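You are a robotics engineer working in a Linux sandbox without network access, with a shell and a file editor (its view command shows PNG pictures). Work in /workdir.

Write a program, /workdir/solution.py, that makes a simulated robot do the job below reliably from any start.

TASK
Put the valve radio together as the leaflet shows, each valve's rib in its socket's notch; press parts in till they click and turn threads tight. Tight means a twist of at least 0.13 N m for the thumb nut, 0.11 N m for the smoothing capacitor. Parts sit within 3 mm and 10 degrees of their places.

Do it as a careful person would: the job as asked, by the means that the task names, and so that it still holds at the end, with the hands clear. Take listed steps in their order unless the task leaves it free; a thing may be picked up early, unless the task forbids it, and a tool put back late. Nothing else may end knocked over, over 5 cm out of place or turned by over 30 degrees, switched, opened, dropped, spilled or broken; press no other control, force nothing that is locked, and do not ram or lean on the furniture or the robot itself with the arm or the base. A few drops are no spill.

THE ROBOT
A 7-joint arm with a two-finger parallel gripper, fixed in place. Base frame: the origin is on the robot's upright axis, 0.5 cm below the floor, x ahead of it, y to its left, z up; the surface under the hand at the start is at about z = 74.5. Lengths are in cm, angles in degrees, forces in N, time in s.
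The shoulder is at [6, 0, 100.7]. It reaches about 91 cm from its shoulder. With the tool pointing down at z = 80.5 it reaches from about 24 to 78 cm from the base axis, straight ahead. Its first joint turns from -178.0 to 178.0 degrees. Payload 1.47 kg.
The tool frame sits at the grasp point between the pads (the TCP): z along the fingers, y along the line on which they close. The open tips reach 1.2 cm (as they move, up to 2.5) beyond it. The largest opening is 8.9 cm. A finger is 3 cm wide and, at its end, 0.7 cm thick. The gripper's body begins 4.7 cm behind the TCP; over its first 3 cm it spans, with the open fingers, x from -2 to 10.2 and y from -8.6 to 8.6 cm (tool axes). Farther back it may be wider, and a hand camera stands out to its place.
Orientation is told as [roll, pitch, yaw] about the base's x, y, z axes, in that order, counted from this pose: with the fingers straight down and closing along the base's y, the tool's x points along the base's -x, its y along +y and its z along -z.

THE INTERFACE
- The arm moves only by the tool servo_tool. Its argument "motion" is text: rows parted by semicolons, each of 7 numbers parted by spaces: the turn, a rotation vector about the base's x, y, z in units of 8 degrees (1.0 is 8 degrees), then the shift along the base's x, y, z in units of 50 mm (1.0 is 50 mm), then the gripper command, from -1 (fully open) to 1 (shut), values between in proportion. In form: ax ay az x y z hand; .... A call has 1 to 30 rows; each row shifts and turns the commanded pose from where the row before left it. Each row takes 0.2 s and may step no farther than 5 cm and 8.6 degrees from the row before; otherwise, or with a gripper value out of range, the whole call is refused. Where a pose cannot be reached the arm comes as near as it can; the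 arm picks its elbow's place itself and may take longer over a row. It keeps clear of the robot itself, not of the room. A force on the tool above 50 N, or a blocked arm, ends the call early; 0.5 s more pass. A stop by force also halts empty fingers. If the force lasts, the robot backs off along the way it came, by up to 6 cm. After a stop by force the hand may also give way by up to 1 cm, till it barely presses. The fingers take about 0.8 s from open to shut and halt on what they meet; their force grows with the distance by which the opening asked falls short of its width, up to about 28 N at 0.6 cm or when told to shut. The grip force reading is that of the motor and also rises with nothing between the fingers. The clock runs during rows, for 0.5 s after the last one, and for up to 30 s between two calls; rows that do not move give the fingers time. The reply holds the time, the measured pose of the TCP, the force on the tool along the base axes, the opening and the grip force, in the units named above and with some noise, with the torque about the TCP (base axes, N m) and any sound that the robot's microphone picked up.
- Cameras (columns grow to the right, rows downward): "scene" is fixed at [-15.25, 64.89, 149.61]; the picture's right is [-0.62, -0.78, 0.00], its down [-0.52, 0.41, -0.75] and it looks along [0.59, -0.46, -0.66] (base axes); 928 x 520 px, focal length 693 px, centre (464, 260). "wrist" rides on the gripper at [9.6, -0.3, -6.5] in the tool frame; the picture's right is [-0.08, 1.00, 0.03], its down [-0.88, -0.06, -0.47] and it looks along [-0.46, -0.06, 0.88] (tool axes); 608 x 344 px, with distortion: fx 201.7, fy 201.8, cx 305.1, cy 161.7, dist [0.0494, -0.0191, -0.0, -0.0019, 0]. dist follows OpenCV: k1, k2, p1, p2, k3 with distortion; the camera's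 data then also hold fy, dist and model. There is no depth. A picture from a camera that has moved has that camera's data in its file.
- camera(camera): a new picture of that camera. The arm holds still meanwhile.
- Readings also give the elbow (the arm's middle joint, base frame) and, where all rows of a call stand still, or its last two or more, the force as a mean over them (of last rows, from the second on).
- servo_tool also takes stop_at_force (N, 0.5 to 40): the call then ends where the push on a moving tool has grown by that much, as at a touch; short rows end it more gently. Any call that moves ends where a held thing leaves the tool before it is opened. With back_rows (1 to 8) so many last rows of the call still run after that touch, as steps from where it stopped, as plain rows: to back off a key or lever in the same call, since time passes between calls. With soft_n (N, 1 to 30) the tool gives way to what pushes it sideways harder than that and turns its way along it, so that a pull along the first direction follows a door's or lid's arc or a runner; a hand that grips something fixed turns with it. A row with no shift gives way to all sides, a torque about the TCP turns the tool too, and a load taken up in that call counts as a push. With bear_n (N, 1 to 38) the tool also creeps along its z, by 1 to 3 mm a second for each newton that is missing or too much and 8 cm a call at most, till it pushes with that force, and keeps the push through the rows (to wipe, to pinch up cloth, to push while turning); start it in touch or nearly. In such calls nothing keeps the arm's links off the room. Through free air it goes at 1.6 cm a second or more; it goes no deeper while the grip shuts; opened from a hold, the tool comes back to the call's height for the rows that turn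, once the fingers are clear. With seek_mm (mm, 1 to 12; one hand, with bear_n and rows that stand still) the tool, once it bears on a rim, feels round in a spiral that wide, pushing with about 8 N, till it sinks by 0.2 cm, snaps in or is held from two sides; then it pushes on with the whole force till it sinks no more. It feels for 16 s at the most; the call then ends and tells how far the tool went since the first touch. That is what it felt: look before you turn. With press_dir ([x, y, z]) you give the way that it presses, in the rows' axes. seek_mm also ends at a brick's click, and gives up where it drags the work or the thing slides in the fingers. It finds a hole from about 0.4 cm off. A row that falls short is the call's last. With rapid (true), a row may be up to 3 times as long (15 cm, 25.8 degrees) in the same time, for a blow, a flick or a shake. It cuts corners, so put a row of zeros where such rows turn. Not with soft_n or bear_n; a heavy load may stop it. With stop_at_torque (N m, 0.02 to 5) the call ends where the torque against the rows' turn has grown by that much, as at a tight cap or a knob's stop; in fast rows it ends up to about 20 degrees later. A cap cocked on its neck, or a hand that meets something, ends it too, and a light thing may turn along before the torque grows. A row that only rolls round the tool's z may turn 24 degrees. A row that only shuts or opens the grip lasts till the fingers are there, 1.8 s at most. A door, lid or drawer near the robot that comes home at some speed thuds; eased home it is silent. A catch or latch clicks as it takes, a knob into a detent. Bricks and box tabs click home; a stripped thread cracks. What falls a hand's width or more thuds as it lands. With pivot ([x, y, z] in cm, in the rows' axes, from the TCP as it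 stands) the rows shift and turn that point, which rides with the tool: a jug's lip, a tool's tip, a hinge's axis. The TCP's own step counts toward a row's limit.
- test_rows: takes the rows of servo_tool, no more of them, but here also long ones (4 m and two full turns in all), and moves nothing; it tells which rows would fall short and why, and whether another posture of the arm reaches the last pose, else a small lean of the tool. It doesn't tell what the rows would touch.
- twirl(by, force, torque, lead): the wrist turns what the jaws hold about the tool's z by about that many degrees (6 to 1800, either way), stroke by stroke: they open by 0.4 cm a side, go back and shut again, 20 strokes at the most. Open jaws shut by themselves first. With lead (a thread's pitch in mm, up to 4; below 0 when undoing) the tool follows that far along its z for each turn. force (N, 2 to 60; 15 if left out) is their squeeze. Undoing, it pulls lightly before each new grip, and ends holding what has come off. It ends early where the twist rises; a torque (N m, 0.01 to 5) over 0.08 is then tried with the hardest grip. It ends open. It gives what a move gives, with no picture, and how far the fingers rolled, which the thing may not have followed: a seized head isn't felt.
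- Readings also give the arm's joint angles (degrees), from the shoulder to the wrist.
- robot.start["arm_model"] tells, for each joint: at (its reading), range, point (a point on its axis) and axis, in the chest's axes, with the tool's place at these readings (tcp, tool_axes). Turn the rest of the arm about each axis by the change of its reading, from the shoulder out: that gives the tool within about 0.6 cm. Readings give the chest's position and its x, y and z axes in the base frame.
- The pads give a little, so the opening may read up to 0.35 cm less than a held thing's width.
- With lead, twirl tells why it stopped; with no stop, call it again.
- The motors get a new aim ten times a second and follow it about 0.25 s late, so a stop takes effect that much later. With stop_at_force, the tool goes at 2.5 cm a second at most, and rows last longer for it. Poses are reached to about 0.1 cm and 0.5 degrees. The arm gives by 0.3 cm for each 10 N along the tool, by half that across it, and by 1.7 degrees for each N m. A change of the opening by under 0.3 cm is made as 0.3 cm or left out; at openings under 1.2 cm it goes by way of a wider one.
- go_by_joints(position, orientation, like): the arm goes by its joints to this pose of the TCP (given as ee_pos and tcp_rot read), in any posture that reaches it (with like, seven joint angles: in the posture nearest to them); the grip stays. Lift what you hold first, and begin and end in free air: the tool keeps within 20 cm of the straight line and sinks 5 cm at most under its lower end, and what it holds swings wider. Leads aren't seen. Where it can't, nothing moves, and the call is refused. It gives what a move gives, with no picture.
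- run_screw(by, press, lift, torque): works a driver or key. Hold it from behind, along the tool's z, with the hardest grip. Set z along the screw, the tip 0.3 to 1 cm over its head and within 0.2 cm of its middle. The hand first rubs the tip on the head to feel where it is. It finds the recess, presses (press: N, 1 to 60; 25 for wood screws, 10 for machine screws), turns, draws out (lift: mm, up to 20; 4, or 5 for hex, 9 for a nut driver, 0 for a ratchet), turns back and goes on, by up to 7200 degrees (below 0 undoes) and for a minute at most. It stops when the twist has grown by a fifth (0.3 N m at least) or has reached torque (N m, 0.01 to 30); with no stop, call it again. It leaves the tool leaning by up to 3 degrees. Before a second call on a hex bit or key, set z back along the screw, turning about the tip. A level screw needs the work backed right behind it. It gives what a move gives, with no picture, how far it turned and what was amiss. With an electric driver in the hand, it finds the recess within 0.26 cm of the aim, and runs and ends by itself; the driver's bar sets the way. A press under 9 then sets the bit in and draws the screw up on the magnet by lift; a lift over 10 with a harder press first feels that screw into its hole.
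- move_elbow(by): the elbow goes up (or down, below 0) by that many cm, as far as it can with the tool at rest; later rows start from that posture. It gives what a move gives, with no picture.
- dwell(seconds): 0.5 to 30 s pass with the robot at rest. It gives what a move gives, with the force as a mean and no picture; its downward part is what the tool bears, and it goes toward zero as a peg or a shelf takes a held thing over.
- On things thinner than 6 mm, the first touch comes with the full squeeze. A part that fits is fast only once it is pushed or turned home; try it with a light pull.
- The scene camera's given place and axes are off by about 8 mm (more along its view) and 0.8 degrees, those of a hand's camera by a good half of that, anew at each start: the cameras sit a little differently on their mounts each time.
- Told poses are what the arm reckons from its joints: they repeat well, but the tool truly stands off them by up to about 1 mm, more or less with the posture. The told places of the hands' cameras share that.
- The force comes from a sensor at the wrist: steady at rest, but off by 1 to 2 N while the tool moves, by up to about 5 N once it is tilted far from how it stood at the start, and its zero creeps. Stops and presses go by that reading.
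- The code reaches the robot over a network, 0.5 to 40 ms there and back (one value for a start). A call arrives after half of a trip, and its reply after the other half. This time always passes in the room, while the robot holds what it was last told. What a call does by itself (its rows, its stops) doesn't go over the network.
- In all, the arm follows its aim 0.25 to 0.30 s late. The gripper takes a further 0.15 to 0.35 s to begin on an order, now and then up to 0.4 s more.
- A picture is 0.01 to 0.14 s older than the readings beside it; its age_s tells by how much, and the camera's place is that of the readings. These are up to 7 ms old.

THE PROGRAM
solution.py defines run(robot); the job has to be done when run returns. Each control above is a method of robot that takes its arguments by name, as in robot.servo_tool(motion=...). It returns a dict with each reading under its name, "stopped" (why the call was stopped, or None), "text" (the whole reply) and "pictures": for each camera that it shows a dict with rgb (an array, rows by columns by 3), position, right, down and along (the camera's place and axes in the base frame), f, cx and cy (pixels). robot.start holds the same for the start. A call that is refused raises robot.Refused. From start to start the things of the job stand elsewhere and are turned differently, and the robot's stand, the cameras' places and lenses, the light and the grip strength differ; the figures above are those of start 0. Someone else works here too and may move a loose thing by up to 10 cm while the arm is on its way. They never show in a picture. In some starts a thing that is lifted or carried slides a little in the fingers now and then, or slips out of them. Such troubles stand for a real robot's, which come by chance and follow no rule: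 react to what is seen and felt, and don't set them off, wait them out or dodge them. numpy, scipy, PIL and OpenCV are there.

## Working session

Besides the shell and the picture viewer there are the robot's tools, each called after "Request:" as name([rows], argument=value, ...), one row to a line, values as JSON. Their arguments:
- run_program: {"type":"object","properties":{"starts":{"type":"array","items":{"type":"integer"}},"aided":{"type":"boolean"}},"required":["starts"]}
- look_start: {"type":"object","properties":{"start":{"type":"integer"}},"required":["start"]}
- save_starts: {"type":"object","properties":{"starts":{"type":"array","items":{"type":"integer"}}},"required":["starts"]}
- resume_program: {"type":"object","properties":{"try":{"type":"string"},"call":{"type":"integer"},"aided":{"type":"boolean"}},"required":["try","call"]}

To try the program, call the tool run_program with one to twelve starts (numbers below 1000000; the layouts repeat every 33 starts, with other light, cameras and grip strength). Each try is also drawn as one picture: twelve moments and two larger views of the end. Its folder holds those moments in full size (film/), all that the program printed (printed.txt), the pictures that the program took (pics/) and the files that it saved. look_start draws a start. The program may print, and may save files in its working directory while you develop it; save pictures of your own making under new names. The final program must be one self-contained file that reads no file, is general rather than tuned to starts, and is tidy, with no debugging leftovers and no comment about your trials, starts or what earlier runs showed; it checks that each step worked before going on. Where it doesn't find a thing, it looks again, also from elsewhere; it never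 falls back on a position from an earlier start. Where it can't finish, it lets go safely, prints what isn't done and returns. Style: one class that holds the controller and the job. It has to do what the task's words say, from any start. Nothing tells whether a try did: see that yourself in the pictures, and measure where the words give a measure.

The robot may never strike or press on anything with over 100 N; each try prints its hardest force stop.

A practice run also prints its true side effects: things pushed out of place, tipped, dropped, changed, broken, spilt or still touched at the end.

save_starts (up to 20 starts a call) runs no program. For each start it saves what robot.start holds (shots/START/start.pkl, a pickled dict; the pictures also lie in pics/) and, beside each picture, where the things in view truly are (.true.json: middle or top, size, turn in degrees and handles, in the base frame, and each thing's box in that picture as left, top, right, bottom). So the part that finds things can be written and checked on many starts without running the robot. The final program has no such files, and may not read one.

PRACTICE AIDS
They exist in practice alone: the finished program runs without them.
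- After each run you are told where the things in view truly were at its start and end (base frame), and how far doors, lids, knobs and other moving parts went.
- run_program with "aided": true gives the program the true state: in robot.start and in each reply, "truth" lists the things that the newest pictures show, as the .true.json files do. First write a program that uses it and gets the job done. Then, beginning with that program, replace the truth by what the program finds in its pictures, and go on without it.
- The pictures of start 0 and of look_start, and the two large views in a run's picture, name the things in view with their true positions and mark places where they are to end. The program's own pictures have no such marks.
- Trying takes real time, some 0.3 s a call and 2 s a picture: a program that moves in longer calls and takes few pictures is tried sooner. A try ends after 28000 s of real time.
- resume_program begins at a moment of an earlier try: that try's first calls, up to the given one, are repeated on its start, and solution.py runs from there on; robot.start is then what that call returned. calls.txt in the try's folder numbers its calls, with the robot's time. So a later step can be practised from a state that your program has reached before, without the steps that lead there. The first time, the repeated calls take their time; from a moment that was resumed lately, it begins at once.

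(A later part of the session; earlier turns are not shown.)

```bash
cd /workdir && cat src/e_*.py src/f_*.py
```

```text
# ---------------------------------------------------------------- the arm and its room

WIDEST = 8.9


def arm_of(start):
    model, chest = start["arm_model"], shift(start["chest position"])
    chest[:3, :3] = np.transpose(start["chest axes"])
    tool = shift(model["tcp"])
    tool[:3, :3] = Rotation.from_matrix(np.transpose(model["tool_axes"])).as_matrix()
    return Record(at=np.array(model["at"]), range=np.array(model["range"]), tool=chest @ tool,
                  points=apply(chest, model["point"]), axes=unit(model["axis"] @ chest[:3, :3].T))


def forward(arm, joints):
    """The tool's poses, and the joints' points and axes, for rows of joint angles."""
    steps = shift(arm.points) @ turn(arm.axes, joints - arm.at) @ shift(-arm.points)
    links = np.stack(list(itertools.accumulate(steps.swapaxes(0, 1), np.matmul)), 1)
    points = (links[..., :3, :3] @ arm.points[..., None])[..., 0] + links[..., :3, 3]
    return links[:, -1] @ arm.tool, points, (links[..., :3, :3] @ arm.axes[..., None])[..., 0]


def inverse(arm, poses, joints=None):
    """Joint angles with a high elbow for the tool's poses, and which of them are reached."""
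    if joints is None:
        wrist = poses[:, :3, 3] - 24.7 * poses[:, :3, 2] - arm.points[0]
        joints = np.tile([0, 0, 0, 110.0, 0, 70, 0], (len(poses), 1))
        joints[:, 0] = heading(wrist)
        joints[:, 1] = np.clip((norm(wrist[:, :2]) - 42) * 1.3, -40, 45)
        joints[:, 3] -= joints[:, 1]
        rest = inv(forward(arm, joints)[0]) @ poses
        joints[:, 6] = heading(np.c_[rest[:, 0, 0] + rest[:, 1, 1], rest[:, 1, 0] - rest[:, 0, 1]])
    joints = np.broadcast_to(joints, (len(poses), 7))
    ease = np.array([1, 1, 0.15, 1, 1, 1, 1])
    for _ in range(22):
        reached, points, axes = forward(arm, joints)
        error = np.c_[(poses - reached)[:, :3, 3] / 30, np.radians(turn_between(reached, poses))]
        rates = np.concatenate([np.cross(axes, reached[:, None, :3, 3] - points) / 30, axes], 2)
        rates *= ease[:, None]
        effort = np.linalg.solve(rates.swapaxes(1, 2) @ rates + 1e-3 * np.eye(6), error[..., None])
        step = np.degrees(rates @ effort)[..., 0] * ease
        step /= np.maximum(1, np.abs(step).max(1, keepdims=True) / 20)
        joints = np.clip(joints + step, arm.range[:, 0] + 4, arm.range[:, 1] - 4)
    free = (joints[:, 0] < 104) & (joints[:, 3] > 32) & (fold(joints) < 177)
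    return joints, free & (np.abs(joints[:, 6]) < 169) & (norm(error) < 2e-3)


def fold(joints):
    """How far the forearm is folded towards the shoulder, which it meets at about 180."""
    return joints[:, 3] + np.maximum(joints[:, [2, 4]], 0) @ (0.45, 0.08)


def strain(joints):
    """How awkward postures are: near a stop, stretched, folded or with a straight wrist."""
    waist, shoulder, _, elbow, twist, wrist, roll = joints.T
    excess = [(50 - elbow) / 15, (elbow - 150) / 15, (abs(twist) - 110) / 30, (20 - wrist) / 30,
              (abs(roll) - 145) / 15, (-30 - shoulder) / 10, (fold(joints) - 169) / 4,
              (waist + 0.6 * np.maximum(roll - 110, 0) - 97) / 10]
    return np.clip(excess, 0, 2).sum(0)


def arm_balls(arm, joints):
    """Balls that cover the forearm and the wrist."""
    _, points, axes = forward(arm, joints)
    wrist, flange = points[:, 5], points[:, 6]
    balls = [(wrist - axes[:, 4] * back, 6.8) for back in (5, 11, 18, 26, 34)]
    balls += [(wrist + axes[:, 5] * side, 5.5) for side in (-4, 4)]
    balls += [(flange + axes[:, 6] * out, size) for out, size in ((-9.7, 5.5), (-5.7, 5), (-1.5, 4.6))]
    return np.stack([centre for centre, _ in balls], 1), np.array([size for _, size in balls])


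def tip(width):
    """How far the finger tips reach beyond the TCP at an opening."""
    return np.sqrt(5.5 ** 2 - (width / 2 - 0.9) ** 2) - 3.0


def hand_balls(width, eye):
    """Balls (x, y, z, radius) in the tool's frame that cover the hand and its camera."""
    width = min(width, WIDEST)
    finger = [(x, 0.35, -z, 0.36) for x in (-1.2, -0.4, 0.4, 1.2) for z in (0.3, 1.1, 1.9, 2.7)]
    finger += [(x * side, *ball) for side in (-1, 1) for x, ball in
               ((0.8, (0.7, -3.7, 0.75)), (0.8, (1.3, -4.8, 1.0)), (0.5, (2.6, -6.1, 1.3)))]
    half = [ball + (0, width / 2, tip(width), 0) for ball in np.array(finger)]
    half += [(0, 0.3 * width + 4, tip(width) - 8.3, 1.8), (0, 2.2, -6.8, 2.2), (0, 2.8, -9.5, 3)]
    case = eye + (0.6, 0, -1)
    half += [(-4.4, 0.8, z, 1.5) for z in (-8.8, -10.5, -12.2)] + [(0, 3.3, -6.6, 1.9)]
    middle = [(0, 0, -6.8, 2.2), (0, 0, -10.5, 3.6), (0, 0, -13, 4.4), (0, -5.3, -17, 1.3)]
    middle += [(2.6, 0, -6.6, 1.9), (5, 0, -7.4, 2), (*case, 2.9)]
    middle += [(*(case + ((3.5, 0, -14) - case) * share), 1.6) for share in (0.35, 0.6, 0.85)]
    return np.concatenate([half, np.array(half) * (1, -1, 1, 1), middle])


def hand_model(width):
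    """The fingers and the palm, a little too large, as they hide things from the camera."""
    pieces, end = brick("mixed", 5, 12, -14, -4.6), tip(width)
    for side in (-1, 1):
        pieces += brick("mixed", 3.4, 1.4, end - 3.2, end + 0.2, (0, side * (width / 2 + 0.55)))
        pieces += brick("mixed", 3.6, 2.4, end - 5, end - 2.8, (0, side * (width / 2 + 1.05)))
        pieces += brick("mixed", 3.6, 4.6, -9, end - 4.4, (0, side * (width / 2 + 1.9)))
    return solid(pieces, 1)


def box_gap(offsets, half):
    out = np.abs(offsets) - half
    return norm(np.maximum(out, 0)) + np.minimum(out.max(-1), 0)


def gap_to(model, points, sizes):
    """The room between balls, given in a model's frame, and that model."""
    gaps = box_gap(points - model.middle, model.high - model.middle) - sizes
    near = gaps < 2.5
    if near.any():
        close = points[near][:, None]
        x, y, r0, z0, r1, z1 = model.cone[model.cone[:, 5] - model.cone[:, 3] > 0.05].T
        round_ = np.stack([np.hypot(close[..., 0] - x, close[..., 1] - y),
                           close[..., 2] - (z0 + z1) / 2], -1)
        pieces = np.c_[box_gap(close - model.box[:, :3], model.box[:, 3:]),
                       box_gap(round_, np.c_[np.maximum(r0, r1), (z1 - z0) / 2])]
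        gaps[near] = np.minimum(pieces.min(1) - np.broadcast_to(sizes, near.shape)[near], 2.5)
    return gaps


# ---------------------------------------------------------------- the job

class RadioBuilder:
    """Holds the controller and the job. A step that goes wrong raises RuntimeError."""

    def __init__(self, robot):
        self.robot, self.state = robot, robot.start
        self.arm = arm_of(robot.start)
        self.shoulder = self.arm.points[0]
        self.lens = lens_of(robot.start["pictures"]["wrist"])
        self.eye_told = inv(self.tool) @ self.camera_pose(robot.start["pictures"]["wrist"])
        self.eye_fix = np.eye(4)
        self.gain = np.ones(3, np.float32)
        self.palette = palette_of(COLOURS)
        self.table, self.scale, self.unknown_height = 74.5, 0.975, 30.0
        self.things, self.held, self.width = [], None, WIDEST
        self.aim, self.sounds = self.tool, ""
        self.setbacks, self.dice = 0, np.random.default_rng(0)
        self.bound_for, self.failures = self.tool, []
        self.lost, self.blanks, self.doubts = None, [], []
        self.felt_offset = 0.0  # how much higher things are felt than they are seen

    # ---- readings

    @property
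    def tool(self):
        pose = shift(self.state["ee_pos"])
        pose[:3, :3] = Rotation.from_euler("xyz", self.state["tcp_rot"], degrees=True).as_matrix()
        return pose @ DOWN

    @property
    def joints(self):
        return np.array(self.state["joint angles"], float)

    @property
    def eye(self):
        return self.eye_told @ self.eye_fix

    @staticmethod
    def camera_pose(data):
        pose = shift(data["position"])
        pose[:3, :3] = np.c_[data["right"], data["down"], data["along"]]
        return pose

    # ---- planning

    def room(self, points, sizes, ignore=(), slack=0.0):
        """The least room that rows of balls have; the table may be nearer by the slack."""
        gaps = points[..., 2] - sizes - self.table - self.unknown_height + slack
        low, high = points.min((0, 1)) - 10, points.max((0, 1)) + 10
        for thing in self.things:
            model = MODELS[thing.kind]
            middle = apply(thing.pose, model.middle * self.scale)
            far = norm(middle - np.clip(middle, low, high)) > norm(model.high - model.middle)
            if not (far or thing is self.held or any(thing is other for other in ignore)):
                local = apply(inv(thing.pose @ grow(self.scale)), points)
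                gaps = np.minimum(gaps, gap_to(model, local, sizes / self.scale) * self.scale)
        return gaps.min(1)

    def hand_room(self, poses, width=None, ignore=(), slack=0.0):
        """The room round the hand at poses; all but the fingers' ends are given some to spare."""
        balls = hand_balls(self.width if width is None else width, self.eye[:3, 3])
        points = balls[:, :3] @ poses[:, :3, :3].swapaxes(1, 2) + poses[:, None, :3, 3]
        sizes = balls[:, 3] + 0.3 * (balls[:, 3] > 1.2)
        column = norm(points[..., :2] - self.shoulder[:2]) - sizes - 9.5
        return np.minimum(self.room(points, sizes, ignore, slack), column.min(1))

    def load_room(self, poses, slack):
        if self.held is None:
            return np.full(len(poses), np.inf)
        points = MODELS[self.held.kind].points
        points = apply(self.held.grip, points[::len(points) // 70 + 1] * self.scale)
        points = points @ poses[:, :3, :3].swapaxes(1, 2) + poses[:, None, :3, 3]
        return self.room(points, 0.0, slack=slack)

    def arm_room(self, joints):
        return self.room(*arm_balls(self.arm, joints)) - 1.0

    def body_room(self, poses, joints, slack=0.0):
        return np.min([self.hand_room(poses, slack=slack), self.load_room(poses, slack),
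                       self.arm_room(joints)], 0)

    def choose(self, poses, costs, room_of, need, wish=1.5, back=0.0, most_roll=180.0):
        """The cheapest of the tool's poses that has room and is within reach, or None.

        The arm must also be able to draw back from it by as much as is asked. After setbacks
        the choice is varied, so that what failed is not simply done again.
        """
        costs = costs + 0.3 * self.setbacks * self.dice.random(len(costs))
        for failed in self.failures:
            alike = np.abs(np.sum(poses[:, :3, 1:3] * failed[:3, 1:3], 1)).min(1) > 0.95
            costs = costs + 2.0 * (alike & (distance(poses, failed) < 6))
        best, order = None, np.argsort(costs)
        for first in range(0, len(order), 150):
            batch = order[first:first + 150]
            if costs[batch[0]] >= (best.cost if best else np.inf):
                break
            room = room_of(poses[batch])
            batch, room = batch[room > need], room[room > need]
            if not len(batch):
                continue
            joints, reached = inverse(self.arm, poses[batch])
            if back:
                reached &= inverse(self.arm, poses[batch] @ shift(-back * Z), joints)[1]
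            reached &= (self.arm_room(joints) > 0.5) & (np.abs(joints[:, 6]) < most_roll)
            total = costs[batch] + strain(joints) + np.abs(joints - self.joints).max(1) / 300
            total += np.where(reached, 2 * np.clip((wish - room) / (wish - need), 0, 1) ** 2, np.inf)
            at = total.argmin()
            if total[at] < (best.cost if best else np.inf):
                best = Record(index=batch[at], pose=poses[batch[at]], joints=joints[at], cost=total[at])
        return best

    # ---- moving

    def command(self, control, **arguments):
        """Runs one of the robot's controls; tells why it was stopped, if it was."""
        try:
            self.state = getattr(self.robot, control)(**arguments)
        except self.robot.Refused as refusal:
            raise RuntimeError(f"{control} was refused: {refusal}") from refusal
        self.aim = self.tool
        self.sounds += str(self.state.get("heard") or "")
        return self.state["stopped"]

    def run_rows(self, rows, jaw=None, **options):
        """Sends rows of turn (degrees) and shift (cm); tells why they stopped, if they did."""
        jaw = (1.0 if self.held else 1 - 2 * self.width / WIDEST) if jaw is None else jaw
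        aim = self.aim
        for first in range(0, len(rows), 30):
            text = "; ".join(" ".join(f"{value:.5f}" for value in (*row[:3] / 8, *row[3:] / 5, jaw))
                             for row in rows[first:first + 30])
            if self.command("servo_tool", motion=text, **options):
                return self.state["stopped"]
        for row in rows:
            aim = shift(row[3:]) @ turned(aim, row[:3])
        # Rows count from the commanded pose, round which the readings scatter.
        if distance(aim, self.tool) < 0.2 and norm(turn_between(aim, self.tool)) < 1:
            self.aim = blend(aim, self.tool, 0.3)
        return None

    def stay(self, count=1, **options):
        return self.run_rows([np.zeros(6)] * count, **options)

    def rows_through(self, goals, step=4.0, swing=8.0):
        rows = []
        for a, b in zip([self.aim] + goals, goals):
            whole = np.r_[turn_between(a, b), (b - a)[:3, 3]]
            count = int(max(norm(whole[:3]) / swing, norm(whole[3:]) / step)) + 1
            rows += [whole / count] * count
        return rows

    def glide(self, *goals, step=4.0):
        """Moves in straight lines through free air."""
        if self.run_rows(self.rows_through(list(goals), step)):
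            raise RuntimeError(f"a move was stopped: {self.state['stopped']}")
        if distance(goals[-1], self.tool) > 1.0 or norm(turn_between(goals[-1], self.tool)) > 4:
            raise RuntimeError("a move fell short")

    def lack_of_room(self, joints):
        """How much room a way through these postures lacks. Away from its ends it is to pass
        over whatever may stand on the table."""
        poses = forward(self.arm, joints)[0]
        room = self.body_room(poses, joints)
        need = np.min([room[end] - 0.25 + distance(poses, poses[end]) / 12 for end in (0, -1)], 0)
        lack = (np.minimum(need, 1.8) - room).max()
        abroad = np.min([norm((poses - poses[end])[:, :2, 3]) for end in (0, -1)], 0) > 9
        if abroad.any() and lack < 1:
            slack = min(0.0, self.unknown_height - 7)
            return max(lack, -self.body_room(poses[abroad], joints[abroad], slack).min())
        return lack

    def raised(self, pose, height):
        """The pose lifted till the hand and its load are that high over the table."""
        lowest = (apply(pose, hand_balls(self.width, self.eye[:3, 3])[:, :3])[:, 2] - 1.5).min()
        if self.held:
            points = apply(pose @ self.held.grip, MODELS[self.held.kind].points * self.scale)
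            lowest = min(lowest, points[:, 2].min())
        rise = max(0.0, self.table + height - lowest)
        out = (pose[:3, 3] - 24.7 * pose[:3, 2] - self.shoulder) * (1, 1, 0)
        return shift(rise * (Z - 0.3 * (norm(out) > 62) * unit(out))) @ pose

    def lifts(self, pose, joints):
        """Postures, from low to high, by way of which the arm can come to a pose or leave it."""
        poses = np.array([pose @ shift(-6 * Z), *(self.raised(pose, up) for up in (9, 14, 20, 28))])
        postures, reached = inverse(self.arm, poses, joints)
        reared = [joints - (0, angle, 0, 0, 0, 0, 0) for angle in (10, 22, 40)
                  if joints[1] - angle > -40]
        return [joints, *postures[reached], *reared, np.r_[joints[0], 0, 0, 95, joints[4:]]]

    def swing(self, a, b):
        """Goes from one posture to another, in parts if the tool would swing wide or sag."""
        poses = forward(self.arm, np.linspace(a, b, int(norm(a - b) / 12) + 3))[0]
        places = poses[:, :3, 3]
        if np.abs(a - b).max() < 0.5:
            return
        if self.held:
            self.glide(*poses[1:])
        elif (norm(places - np.linspace(places[0], places[-1], len(places))).max() > 13
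              or places[:, 2].min() < places[[0, -1], 2].min() - 3):
            self.swing(a, (a + b) / 2)
            self.swing((a + b) / 2, b)
        else:
            angles = Rotation.from_matrix((poses[-1] @ DOWN)[:3, :3]).as_euler("xyz", degrees=True)
            try:
                self.command("go_by_joints", position=places[-1].tolist(),
                             orientation=angles.tolist(), like=b.tolist())
            except RuntimeError:
                self.glide(*poses[1:])
            if self.state["stopped"]:
                raise RuntimeError(f"a move was stopped: {self.state['stopped']}")
        if np.abs(self.joints - b)[3:].max() > 15: log("POSTURE", b, self.joints)  #dev

    def level_ways(self, goal, joints):
        """Ways, from low to high, that rise, go across and come down: their poses and postures."""
        shares = np.linspace(0, 1, int(norm(joints - self.joints) / 12) + 2)
        swung = forward(self.arm, np.linspace(self.joints, joints, len(shares)))[0]
        for height, bulge in itertools.product((0, 8, 11, 14, 17), (0, 1)):
            a, b = self.raised(self.tool, height), self.raised(goal, height)
            bow = (swung - np.linspace(swung[0], swung[-1], len(shares)))[:, :3, 3] * (1, 1, 0)
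            across = swung.copy()
            across[:, :3, 3] = np.linspace(a, b, len(shares))[:, :3, 3] + bulge * bow
            poses = np.array([self.tool, a, *across[1:-1], b, goal])
            seeds = self.joints + np.outer([0, *shares, 1], joints - self.joints)
            postures, reached = inverse(self.arm, poses, seeds)
            if reached[1:].all() and np.abs(postures - seeds).max() < 40:
                yield list(poses[1:]), postures

    def joint_ways(self, goal, joints):
        """Ways, the shortest first, from posture to posture."""
        routes = np.array([(self.joints, a, b, joints) for a, b in itertools.product(
            self.lifts(self.tool, self.joints), self.lifts(goal, joints))])
        for route in routes[np.argsort(norm(np.diff(routes, axis=1)).sum(1))]:
            yield None, route

    def travel(self, goal, joints):
        """Takes the tool to a pose in free air, in about that posture. A load is carried low."""
        self.bound_for, joints = goal, inverse(self.arm, goal[None], joints)[0][0]
        ways, change, best = self.joint_ways(goal, joints), np.abs(joints - self.joints), (1.0,)
        if self.held or (change.max() < 75 and change[2] < 15):
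            ways = itertools.chain(self.level_ways(goal, joints), ways)
        for poses, route in ways:
            lack = self.lack_of_room(np.concatenate([np.linspace(a, b, int(norm(a - b) / 3) + 2)
                                                     for a, b in zip(route, route[1:])]))
            best = (lack, poses, route) if lack < best[0] else best
            if lack < 0:
                break
        if len(best) == 1:
            raise RuntimeError("there is no free way for the arm")
        if best[0] > 0: log("TIGHT WAY", best[0])  #dev
        _, poses, route = best
        if poses:
            self.glide(*poses)
        else:
            for a, b in zip(route, route[1:]):
                self.swing(a, b)

    # ---- looking

    def snap(self):
        """A picture of the hand camera, with a mask of what the fingers leave open."""
        data = self.robot.camera(camera="wrist")["pictures"]["wrist"]
        picture = Record(lens=self.lens, rgb=data["rgb"], told=self.camera_pose(data),
                         hand=hand_model(self.state["opening"]))
        return self.develop(picture)

    def develop(self, picture):
        """Applies the camera's mount and colour cast, and notes how high what hides the table is."""
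        picture.pose = picture.told @ self.eye_fix
        picture.image = true_colours(picture.rgb, self.gain)
        scene = [(picture.hand, inv(self.eye))] + [self.shown(picture, thing) for thing in self.things
                                                   if thing.kind in ("chassis", "leaflet")]
        rays = self.lens.rays.reshape(-1, 3)
        depth, _, owner = cast(scene, rays)
        heights = apply(picture.pose, rays * np.minimum(depth, 999)[:, None])[:, 2]
        cover = np.float32(np.select([owner < 0, owner == 0], [0, 9999], heights))
        cover = cv2.resize(cover.reshape(self.lens.rays.shape[:2]), self.lens.size)
        picture.cover = np.pad(cover[2:-2, 2:-2], 2, constant_values=9999)
        return picture

    def shown(self, picture, thing):
        return MODELS[thing.kind], inv(picture.pose) @ thing.pose @ grow(self.scale)

    def viewpoint(self, target, away, bearing=0.0, slant=0.0, spin=None):
        """A pose for looking at a point from about that distance, bearing and slant, or None."""
        more, swerve, tilt, roll = combos((0, 3, 7, 12), (0, -18, 18, -36, 36),
                                          (0, -18, 18, -36, 36), range(0, 360, 30))
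        cameras = (shift(target) @ turn(Z, bearing) @ turn(Y, slant + tilt) @ turn(X, swerve)
                   @ shift((away + more)[:, None] * Z) @ turn(Z, roll) @ DOWN @ turn(X, -5))
        poses = cameras @ inv(self.eye)
        costs = more / 5 + np.hypot(swerve, tilt) / 20 + (lean(-poses[:, :3, 2]) / 60) ** 2
        if spin is not None:
            costs += np.abs(wrap(heading(poses[:, :3, 0]) - spin)) / 60
        return self.choose(poses, costs, self.hand_room, 1.5, 2.4)

    def look_from(self, viewpoint):
        if viewpoint is None:
            raise RuntimeError("there is no place to look from")
        self.travel(viewpoint.pose, viewpoint.joints)
        self.stay()
        return self.snap()

    def look_at(self, *view):
        return self.look_from(self.viewpoint(*view))

    def looks(self, views):
        """The pictures from those of the views that are within reach."""
        return list(map(self.look_from, filter(None, itertools.starmap(self.viewpoint, views))))

    def around(self, picture, thing):
        """What may hide a thing in a picture, or lie behind it."""
        others = [other for other in self.things if other is not thing and other is not self.held
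                  and norm(self.middle(other) - thing.pose[:3, 3]) < 40]
        scene = [self.shown(picture, other) for other in others]
        if self.held and self.held is not thing:
            scene.append((MODELS[self.held.kind], inv(self.eye) @ self.held.grip @ grow(self.scale)))
        return scene + [(picture.hand, inv(self.eye))]
```

```bash
cd /workdir && cat src/g_*.py src/h_*.py src/z_dev.py
```

```text
    # ---- finding the things

    def spot_at(self, radius, bearing):
        """The point of the table at that distance and bearing from the shoulder."""
        return np.r_[self.shoulder[:2], self.table] + radius * turn(Z, bearing)[:3, 0]

    def calibrate(self, pictures, reaches):
        """Fits the chassis's place and size, the table's height and the camera's mount at once."""
        pose, scale, mount = self.chassis.pose, self.scale, self.eye_fix

        def bracket(x):
            return mount @ shift(x[5:8]) @ turn(x[8:11])

        def place(x, picture):
            moved = shift(x[:3]) @ pose @ turn(Z, x[3])
            return inv(picture.told @ bracket(x)) @ moved @ grow(scale + x[4])

        fit = fit_edges(pictures, MODELS["chassis"], place,
                        [self.around(picture, self.chassis) for picture in pictures],
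                        [1, 1, 1, 3, 0.03, 0.3, 0.3, 0.7, 0.3, 0.3, 0.3], self.palette, reaches)
        self.chassis.pose = shift(fit.x[:3]) @ pose @ turn(Z, fit.x[3])
        self.table, self.scale, self.eye_fix = self.chassis.pose[2, 3], scale + fit.x[4], bracket(fit.x)
        for picture in pictures:
            self.develop(picture)
        log("calibrate", fit.support, fit.x, fit.doubt * 10)  #dev
        return fit.support

    def balance(self, pictures):
        """Takes the colour cast from the grey deck, then the colour of the table round it."""
        grid = level_grid((0, 0), 40, 0.5, 0)
        edge = (np.abs(grid[..., :2]) - (18, 10)).max(-1)
        grid[edge < 0, 2] = DECK
        plan, weight = plan_view(pictures, [np.float32(picture.rgb) for picture in pictures],
                                 apply(self.chassis.pose, grid * self.scale))
        deck = np.median(plan[(edge < -1) & (weight > 0.01)], 0)
        self.gain = (COLOURS[PAINT["deck"]] + 20) / (deck + 20)
        beside = (edge > 3) & (np.abs(grid[..., 1] - 5) < 15) & (weight > 0.001)
        table = commonest(true_colours(cv2.blur(plan, (3, 3))[beside], self.gain))
        self.palette = palette_of(np.vstack([table, COLOURS[1:]]))
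        self.chart = likeness_chart(table)
        for picture in pictures:
            self.develop(picture)

    def place_leaflet(self, pictures, margin):
        """Covers the leaflet with two overlapping boards, which reach a margin beyond its sides."""
        self.sheet = spot_leaflet(pictures, self.chassis.pose)
        for side in (-1, 1):
            offset = leaflet_side(pictures, self.sheet, side) + margin - 15 * self.scale
            self.things.append(Record(kind="leaflet", pose=self.sheet @ shift(side * offset * X)))

    def find_chassis(self):
        pictures, self.things, self.unknown_height = [], [], 30.0
        for radius, bearings in ((40, (60, 15, -30)), (52, (-55, -10, 35, 80))):
            pictures += [self.look_at(self.spot_at(radius, bearing), 44) for bearing in bearings]
            score, pose = spot_chassis(pictures, self.shoulder, self.table, self.palette)
            log("chassis", score, pose[:3, 3], heading(pose[:3, 0]))  #dev
            if score > 0.5:
                break
        else:
            raise RuntimeError("the chassis was not found")
        self.chassis = Record(kind="chassis", pose=pose)
        walls = [Record(kind="wall", pose=pose @ turn(Z, angle)) for angle in (-15, 15)]
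        self.things = [self.chassis] + walls
        self.balance(pictures)
        self.calibrate(pictures, (5, 3, 2))
        keep("high", pictures)  #dev
        pose, along = self.chassis.pose, heading(self.chassis.pose[:3, 0])
        fronts = [self.look_at(apply(pose, (side * 4, 14, 8)), 42, along - 90 + side * 25, 40)
                  for side in (1, 0, -1)]
        self.place_leaflet(fronts, 3.0)
        self.unknown_height = 9.0
        close = [self.look_at(apply(pose, (x, 1, DECK)), 19, along + bearing, slant, along + spin)
                 for x, bearing, slant, spin in ((-7, 225, 40, 225), (-3, 180, 20, 180), (0, 90, 25, 90),
                                                 (3, 0, 20, 0), (5, -45, 40, -45))]
        self.forget(*self.loose("leaflet"))
        self.balance(pictures + close)
        if not any(self.calibrate(pictures + fronts + close, (reach, 10, 6, 3, 2)) > 0.6
                   for reach in (14, 20, 28)):
            raise RuntimeError("the chassis does not look as it should")
        self.place_leaflet(fronts, 1.0)
        keep("fronts", fronts); keep("close", close)  #dev
        self.overview = [self.develop(picture) for picture in pictures]
        self.map_table(self.overview)

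    def middle(self, thing):
        return apply(thing.pose, MODELS[thing.kind].middle * self.scale)

    def refine(self, thing, pictures, reaches=(9, 5, 3, 2), spread=None, frame=None):
        """A thing's pose as the pictures show it, with a grade from 0 to 1 for how well it fits."""
        model, size, middle = MODELS[thing.kind], grow(self.scale), self.middle(thing)
        if len(pictures) > 1:
            pictures = [p for p in pictures if sample(p, p.cover, middle[None, None])[1].all()]
        pictures = sorted(pictures, key=lambda p: norm(p.pose[:3, 3] - middle))[:4]
        if not pictures:
            return Record(kind=thing.kind, pose=thing.pose, grade=0.0, support=0.0, views=0)
        others = [self.around(picture, thing) for picture in pictures]
        if spread is None:
            tilt = 0.01 if lean(thing.pose[:3, 2]) < 1 else 6
            askew = self.on_deck(middle) or (thing.kind == "dial" and self.setbacks)
            spread = (1, 1, 0.8, 15, 15, 12) if askew else (1, 1, 0.2, tilt, tilt, 12)
        frame = shift(middle) if frame is None else frame

        def moved(x):
            return frame @ shift(x[:3]) @ turn(x[3:]) @ inv(frame) @ thing.pose

        paints, colours = colours_seen(pictures, model, thing.pose @ size, others)
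        local = self.palette.colours.copy()
        for paint in np.unique(paints):
            local[paint] = 0.3 * local[paint] + 0.7 * np.median(colours[paints == paint], 0)
        fit = fit_edges(pictures, model, lambda x, picture: inv(picture.pose) @ moved(x) @ size,
                        others, spread, palette_of(local), reaches)
        paints, colours = colours_seen(pictures, model, moved(fit.x) @ size, others)
        grade = fit.support * agreement(paints, colours, self.chart)
        return Record(kind=thing.kind, pose=moved(fit.x), grade=grade, support=fit.support, views=len(pictures), fit=fit)  #dev
        return Record(kind=thing.kind, pose=moved(fit.x), grade=grade, support=fit.support,
                      views=len(pictures))

    def map_table(self, pictures):
        """Notes where the table is bare, and how far each point lies inside its edge."""
        self.plan = level_grid(self.chassis.pose[:2, 3], 75, 0.5, self.table)
        image = plan_view(pictures, [picture.image for picture in pictures], self.plan, 16)[0]
        miss = (tones(cv2.blur(image, (3, 3))) - tones(self.palette.colours[0])) / (0.6, 0.09, 0.12)
        labels = ndimage.label(ndimage.binary_opening(norm(miss) < 1, iterations=3))[0]
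        bare = labels == np.bincount(labels[labels > 0]).argmax()
        top = cv2.fillConvexPoly(0 * np.uint8(bare), cv2.convexHull(cv2.findNonZero(np.uint8(bare))), 1)
        self.inland = (ndimage.distance_transform_edt(top) - ndimage.distance_transform_edt(1 - top)) / 2

    def from_edge(self, points):
        at = (points - self.plan[0, 0]) / 0.5
        return ndimage.map_coordinates(self.inland, [at[..., 1], at[..., 0]], order=1, mode="nearest")

    def over(self, thing, points):
        """Which of the points lie within a thing's outline, as seen from above."""
        local = apply(inv(thing.pose), points)[..., :2] / self.scale
        return np.all(np.abs(local) < MODELS[thing.kind].high[:2], -1)

    def on_deck(self, points):
        return self.over(self.chassis, points)

    def grounds(self, grid, fallen=False):
        """What a part may rest on: paint, height, and the points of the grid that are open."""
        behind = np.array([apply(inv(board.pose), grid) for board in self.loose("leaflet")])
        hidden = np.any((behind[..., 2] < 1) & (np.abs(behind[..., 0]) < 16), 0)
        grounds = [("table", 0.0, (self.from_edge(grid) > 0.4) & ~hidden)]
        for thing in self.things:
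            if thing.kind == "block":
                grounds.append(("wood", BLOCK_TOP, self.over(thing, grid)))
            elif fallen and thing.kind == "chassis":
                grounds.append(("deck", DECK + 0.3, self.over(thing, grid)))
            elif fallen and thing.kind == "dial":
                height = 7.9 if hasattr(thing, "seat") else REST_TOP + 0.5
                grounds.append(("brown", height, self.over(thing, grid)))
        for _, height, inside in grounds:
            points = grid.reshape(-1, 1, 3) + (height * self.scale + 1.6) * Z
            inside &= self.room(points, 0.0, slack=99).reshape(inside.shape) > 0.4
        return [ground for ground in grounds if ground[2].any()]

    def foreseen(self, picture):
        """The paints that each pixel may show, by what is known to be about there."""
        scene = [self.shown(picture, thing) for thing in self.things
                 if thing.kind not in ("leaflet", "wall")]
        paints = cast(scene, self.lens.rays.reshape(-1, 3))[1].reshape(self.lens.rays.shape[:2])
        paints = cv2.resize(np.uint8(paints), self.lens.size, interpolation=cv2.INTER_NEAREST)
        return np.array([np.roll(paints, (u, v), (0, 1)) for u in (-2, 2) for v in (-2, 2)])

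    def candidates(self, kinds, pictures, middle, half, spare=2, fallen=False):
        """Graded guesses, the best first, at parts of these kinds round a point of the table."""
        step = 0.3 if half > 9 else 0.2
        grid = level_grid(middle, half, step, self.table)
        codes = [colour_codes(picture.image) for picture in pictures]
        known = [self.foreseen(picture) for picture in pictures]
        novel = [1 - 0.85 * self.chart[pair].max(0) for pair in zip(known, codes)]

        @functools.cache
        def layer(faint, paint, height):
            def plan(maps):
                return plan_view(pictures, maps, grid + height * Z, 2 if "dial" in kinds else 6)[0]

            if faint and list(PAINTS)[paint] in PALE:
                bare = plan(np.float32(~paints.any(0)) for paints in known)
                return bare * relief(plan(picture.image for picture in pictures), step)
            return plan(self.chart[paint, code] * weight for code, weight in zip(codes, novel))

        found = []
        grounds = self.grounds(grid, fallen) if pictures else []
        for kind, (ground, floor, allowed) in itertools.product(set(kinds), grounds):
            faint = fallen and ground == "table" and kind in ("knob", "fuse")
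            count = kinds.count(kind) + spare * (ground in ("table", "deck")) + faint * half // 3
            layers = functools.partial(layer, faint)
            for rest, odds in stances(kind, ground, fallen):
                rest = grow(self.scale) @ shift(floor * Z) @ rest
                for score, pose in propose(kind, rest, layers, grid, allowed,
                                           self.palette.contrast[PAINT[ground]], count):
                    guess = self.refine(Record(kind=kind, pose=pose @ grow(1 / self.scale)), pictures)
                    guess.rank = guess.grade * score * odds
                    guess.score = score  #dev
                    found.append(guess)
        return sorted(found, key=lambda guess: -guess.rank)

    def missing(self):
        kinds = list(KIT)
        for thing in self.things:
            if thing.kind in kinds:
                kinds.remove(thing.kind)
        return kinds

    def is_new(self, guess):
        """Whether a guess is of a missing kind, and clear of the things that are known and of
        what only looks like a part: the table's bright edge, or where the fingers found nothing."""
        model, middle = MODELS[guess.kind], self.middle(guess)
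        if guess.kind == "fuse" and self.from_edge(middle[None])[0] < 1.8:
            return False
        if sum(norm(middle - place) < 1 for place in self.blanks) > 1:
            return False
        spine = np.linspace(0.2, 0.8, 3)[:, None] * (model.high - model.low) * Z + model.low * Z
        spine = apply(guess.pose, spine * self.scale)[None]
        below = [thing for thing in self.things if thing.kind in ("block", "chassis")]
        return guess.kind in self.missing() and self.room(spine, 0.0, below, 99)[0] > 0

    def take_stock(self, pictures, middle, half):
        """Adds the missing things that the pictures show; a doubtful one gets a close look."""
        for least, kinds, spare in ((0.5, LARGE, 2), (0.1, LARGE, 2), (0.52, KIT, 2), (0.2, KIT, 3),
                                    (0.1, KIT, 5)):
            kinds, misses = [kind for kind in self.missing() if kind in kinds], []
            for guess in kinds and self.candidates(kinds, pictures, middle, half, spare,
                                                   self.setbacks > 0):
                at = self.middle(guess)
                tried = [norm(at - place) < 3 for kind, place in misses if kind == guess.kind]
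                if guess.grade > least and self.is_new(guess) and not any(tried) and len(tried) < 3:
                    if guess.grade < 0.5 or guess.views < 2 or guess.kind == "clear":
                        misses.append((guess.kind, at))
                        guess = self.close_look(guess)
                    if guess and self.is_new(guess):
                        self.things.append(guess)
                        log("stock", guess.kind, guess.grade, self.middle(guess), lean(guess.pose[:3, 2]))  #dev

    def close_views(self, thing):
        """Pictures from near by, towards a lying part's two ends or from both sides."""
        middle, axis = self.middle(thing), thing.pose[:3, 2]
        bearing = heading(axis) if lean(axis) > 45 else heading(middle - self.shoulder) + 90
        away = 13 + 0.6 * norm(MODELS[thing.kind].high - MODELS[thing.kind].middle)
        return self.looks((middle, away, bearing, slant) for slant in (32, -32))

    def close_look(self, guess, again=True):
        """The thing that is near a guess, if close pictures show one of its kind."""
        known = any(guess is thing for thing in self.things)
        self.things.append(guess)
        pictures = self.close_views(guess)
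        self.forget(guess)
        large = guess.kind in LARGE
        best = self.refine(guess, pictures)
        for found in self.candidates([guess.kind], pictures, self.middle(guess), 16 if large else 7,
                                     0 if large else 1, self.setbacks > 0)[:1]:
            best = found if found.grade > best.grade - 0.1 else best
        keep_look(self, guess, pictures, best)  #dev
        aslant = abs(best.pose[:3, 2] @ guess.pose[:3, 2]) < 0.8
        moved = aslant or norm(self.middle(best) - self.middle(guess)) > 2
        if best.grade < LEAST_GRADE.get(guess.kind, 0.33) * (0.7 if known and not moved else 1):
            return None
        best.pictures = pictures
        return self.close_look(best, False) if again and moved else best

    def survey(self, offset=0.0):
        """Looks over the table round the chassis, row by row, for whatever is missing."""
        spots = [(x * way + offset, y + offset / 2, 0) for y, way in ((-10, 1), (7, -1), (24, 1))
                 for x in (-46, -24, -2, 20, 42)]
        pictures = self.looks((spot, 26) for spot in apply(self.chassis.pose, spots))
        self.map_table(pictures + self.overview)
        if not offset: keep("low", pictures); keep_state(self)  #dev
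        self.take_stock(pictures, self.chassis.pose[:3, 3], 64)

import pickle as _pk, time as _tm
_T0 = _tm.time(); _LOG = [None]; _B = [None]; _N = [0]
np.set_printoptions(precision=2, suppress=True, linewidth=200)
def log(*a):
    if _LOG[0] is None: print(*[round(float(x), 2) if isinstance(x, (float, np.floating)) else x for x in a]); return
    print("[%d %.0f/%.0f]" % (_N[0], _B[0].state["t"], _tm.time() - _T0), *[round(float(x), 2) if isinstance(x, (float, np.floating)) else x for x in a], file=_LOG[0], flush=True)
def keep(name, pictures):
    if _LOG[0]: _pk.dump([Record(rgb=p.rgb, told=p.told, hand=p.hand) for p in pictures], open(name + ".pkl", "wb"))
def keep_state(b, name="state"):
    class P(_pk.Pickler):
        def reducer_override(s, o):
            if isinstance(o, Record) and hasattr(o, "kind"): return Record, (), {k: v for k, v in o.__dict__.items() if k not in ("fit", "pictures")}
            return NotImplemented
    if _LOG[0]:
        with open(name + ".pkl", "wb") as f: P(f).dump({k: v for k, v in b.__dict__.items() if k not in ("robot", "chart", "overview")})
class _Spy:
    def __init__(s, r): s._r = r; s.start = r.start; s.Refused = r.Refused
    def __getattr__(s, n):
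        def call(**k):
            _N[0] += 1
            try: r = getattr(s._r, n)(**k)
            except s.Refused as e:
                _N[0] -= 1; log("REFUSED", n, _B[0].joints, np.array(k.get("like", 0)), str(e)[:60]); raise
            if "ee_pos" in r:
                extra = {a: b for a, b in r.items() if a not in _PLAIN and b is not None and not a.startswith(("stopped in", "stops so"))}
                opts = {a: b for a, b in k.items() if a not in ("motion", "position", "orientation", "like", "stop_at_force")}
                if "by as much as was asked" in str(extra.get("stopped")): del extra["stopped"]
                if extra or opts:
                    log("  >", n[:5], opts, "z %.2f F" % r["ee_pos"][2], np.round(r["force"], 1), "T", np.round(r["torque"], 2), "open %.2f" % r["opening"], extra)
                print(_N[0], n, k, "\n", r["text"], file=_TXT[0], flush=True)
            if n == "camera":
                w = r["pictures"][k["camera"]]; _pk.dump(dict(rgb=w["rgb"], told=_B[0].camera_pose(w), opening=_B[0].state["opening"], things=[Record(kind=t.kind, pose=t.pose) for t in _B[0].things], held=_B[0].held and (_B[0].held.kind, _B[0].held.grip)), open("p%04d.pkl" % _N[0], "wb"))
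            if "truth" in r: _TRUTH[0] = r["truth"]; print(_N[0], r["truth"], file=_TXT[1], flush=True)
            return r
        return call
def run(robot):
    _LOG[0] = open("log.txt", "w"); _TXT[:] = open("replies.txt", "w"), open("truth.txt", "w"); _B[0] = b = RadioBuilder(_Spy(robot))
    try: b.build()
    except Exception:
        import traceback; log("CRASH", traceback.format_exc()); print("CRASH")
    log("end"); print("real %.0f cpu %.0f" % (_tm.time() - _T0, _tm.process_time()))
def keep_look(b, guess, pictures, c):
    log("look", guess.kind, [(round(float(getattr(c, "score", -1)), 2), round(float(c.grade), 2), int(lean(c.pose[:3, 2])))], b.middle(c), c.pose[2, :3] if guess.kind == "plug" else "")
    keep_fit("look", c)
_TXT = []; _TRUTH = [None]
_PLAIN = ("t", "ee_pos", "tcp_rot", "force", "torque", "opening", "grasp_force", "joint angles", "elbow", "chest position", "chest axes", "text", "pictures", "truth", "joints allow a turn about the tool's z of", "mean force")
def _gam(im, g=0.7): return (255*(np.clip(im, 0, 255)/255.)**g).astype(np.uint8)
def keep_fit(name, seen):
    if not _LOG[0] or not hasattr(seen, "fit") or not seen.fit.views: return
    p, e = seen.fit.views[0]; px = project(p.lens, apply(inv(p.pose) @ seen.pose @ grow(_B[0].scale), e.points))
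    c = (px.min(0) + px.max(0)) / 2; h = max((px.max(0) - px.min(0)).max() / 2 + 14, 25); sc = 150 / h
    M = np.array([[sc, 0, 150 - c[0] * sc], [0, sc, 150 - c[1] * sc]]); im = cv2.warpAffine(_gam(p.image), M, (300, 300), flags=cv2.INTER_CUBIC)
    for a, b, w, n in zip(px, e.found, e.weight, e.across):
        cv2.circle(im, tuple(np.round((M @ [*a, 1]) * 4).astype(int)), 3, (0, 255, 0) if w > 0.3 and abs((a - b) @ n) < 1 else (255, 0, 255), -1, cv2.LINE_AA, 2)
    cv2.imwrite("f%04d_%s_%s.jpg" % (_N[0], name, seen.kind), im[..., ::-1])
```

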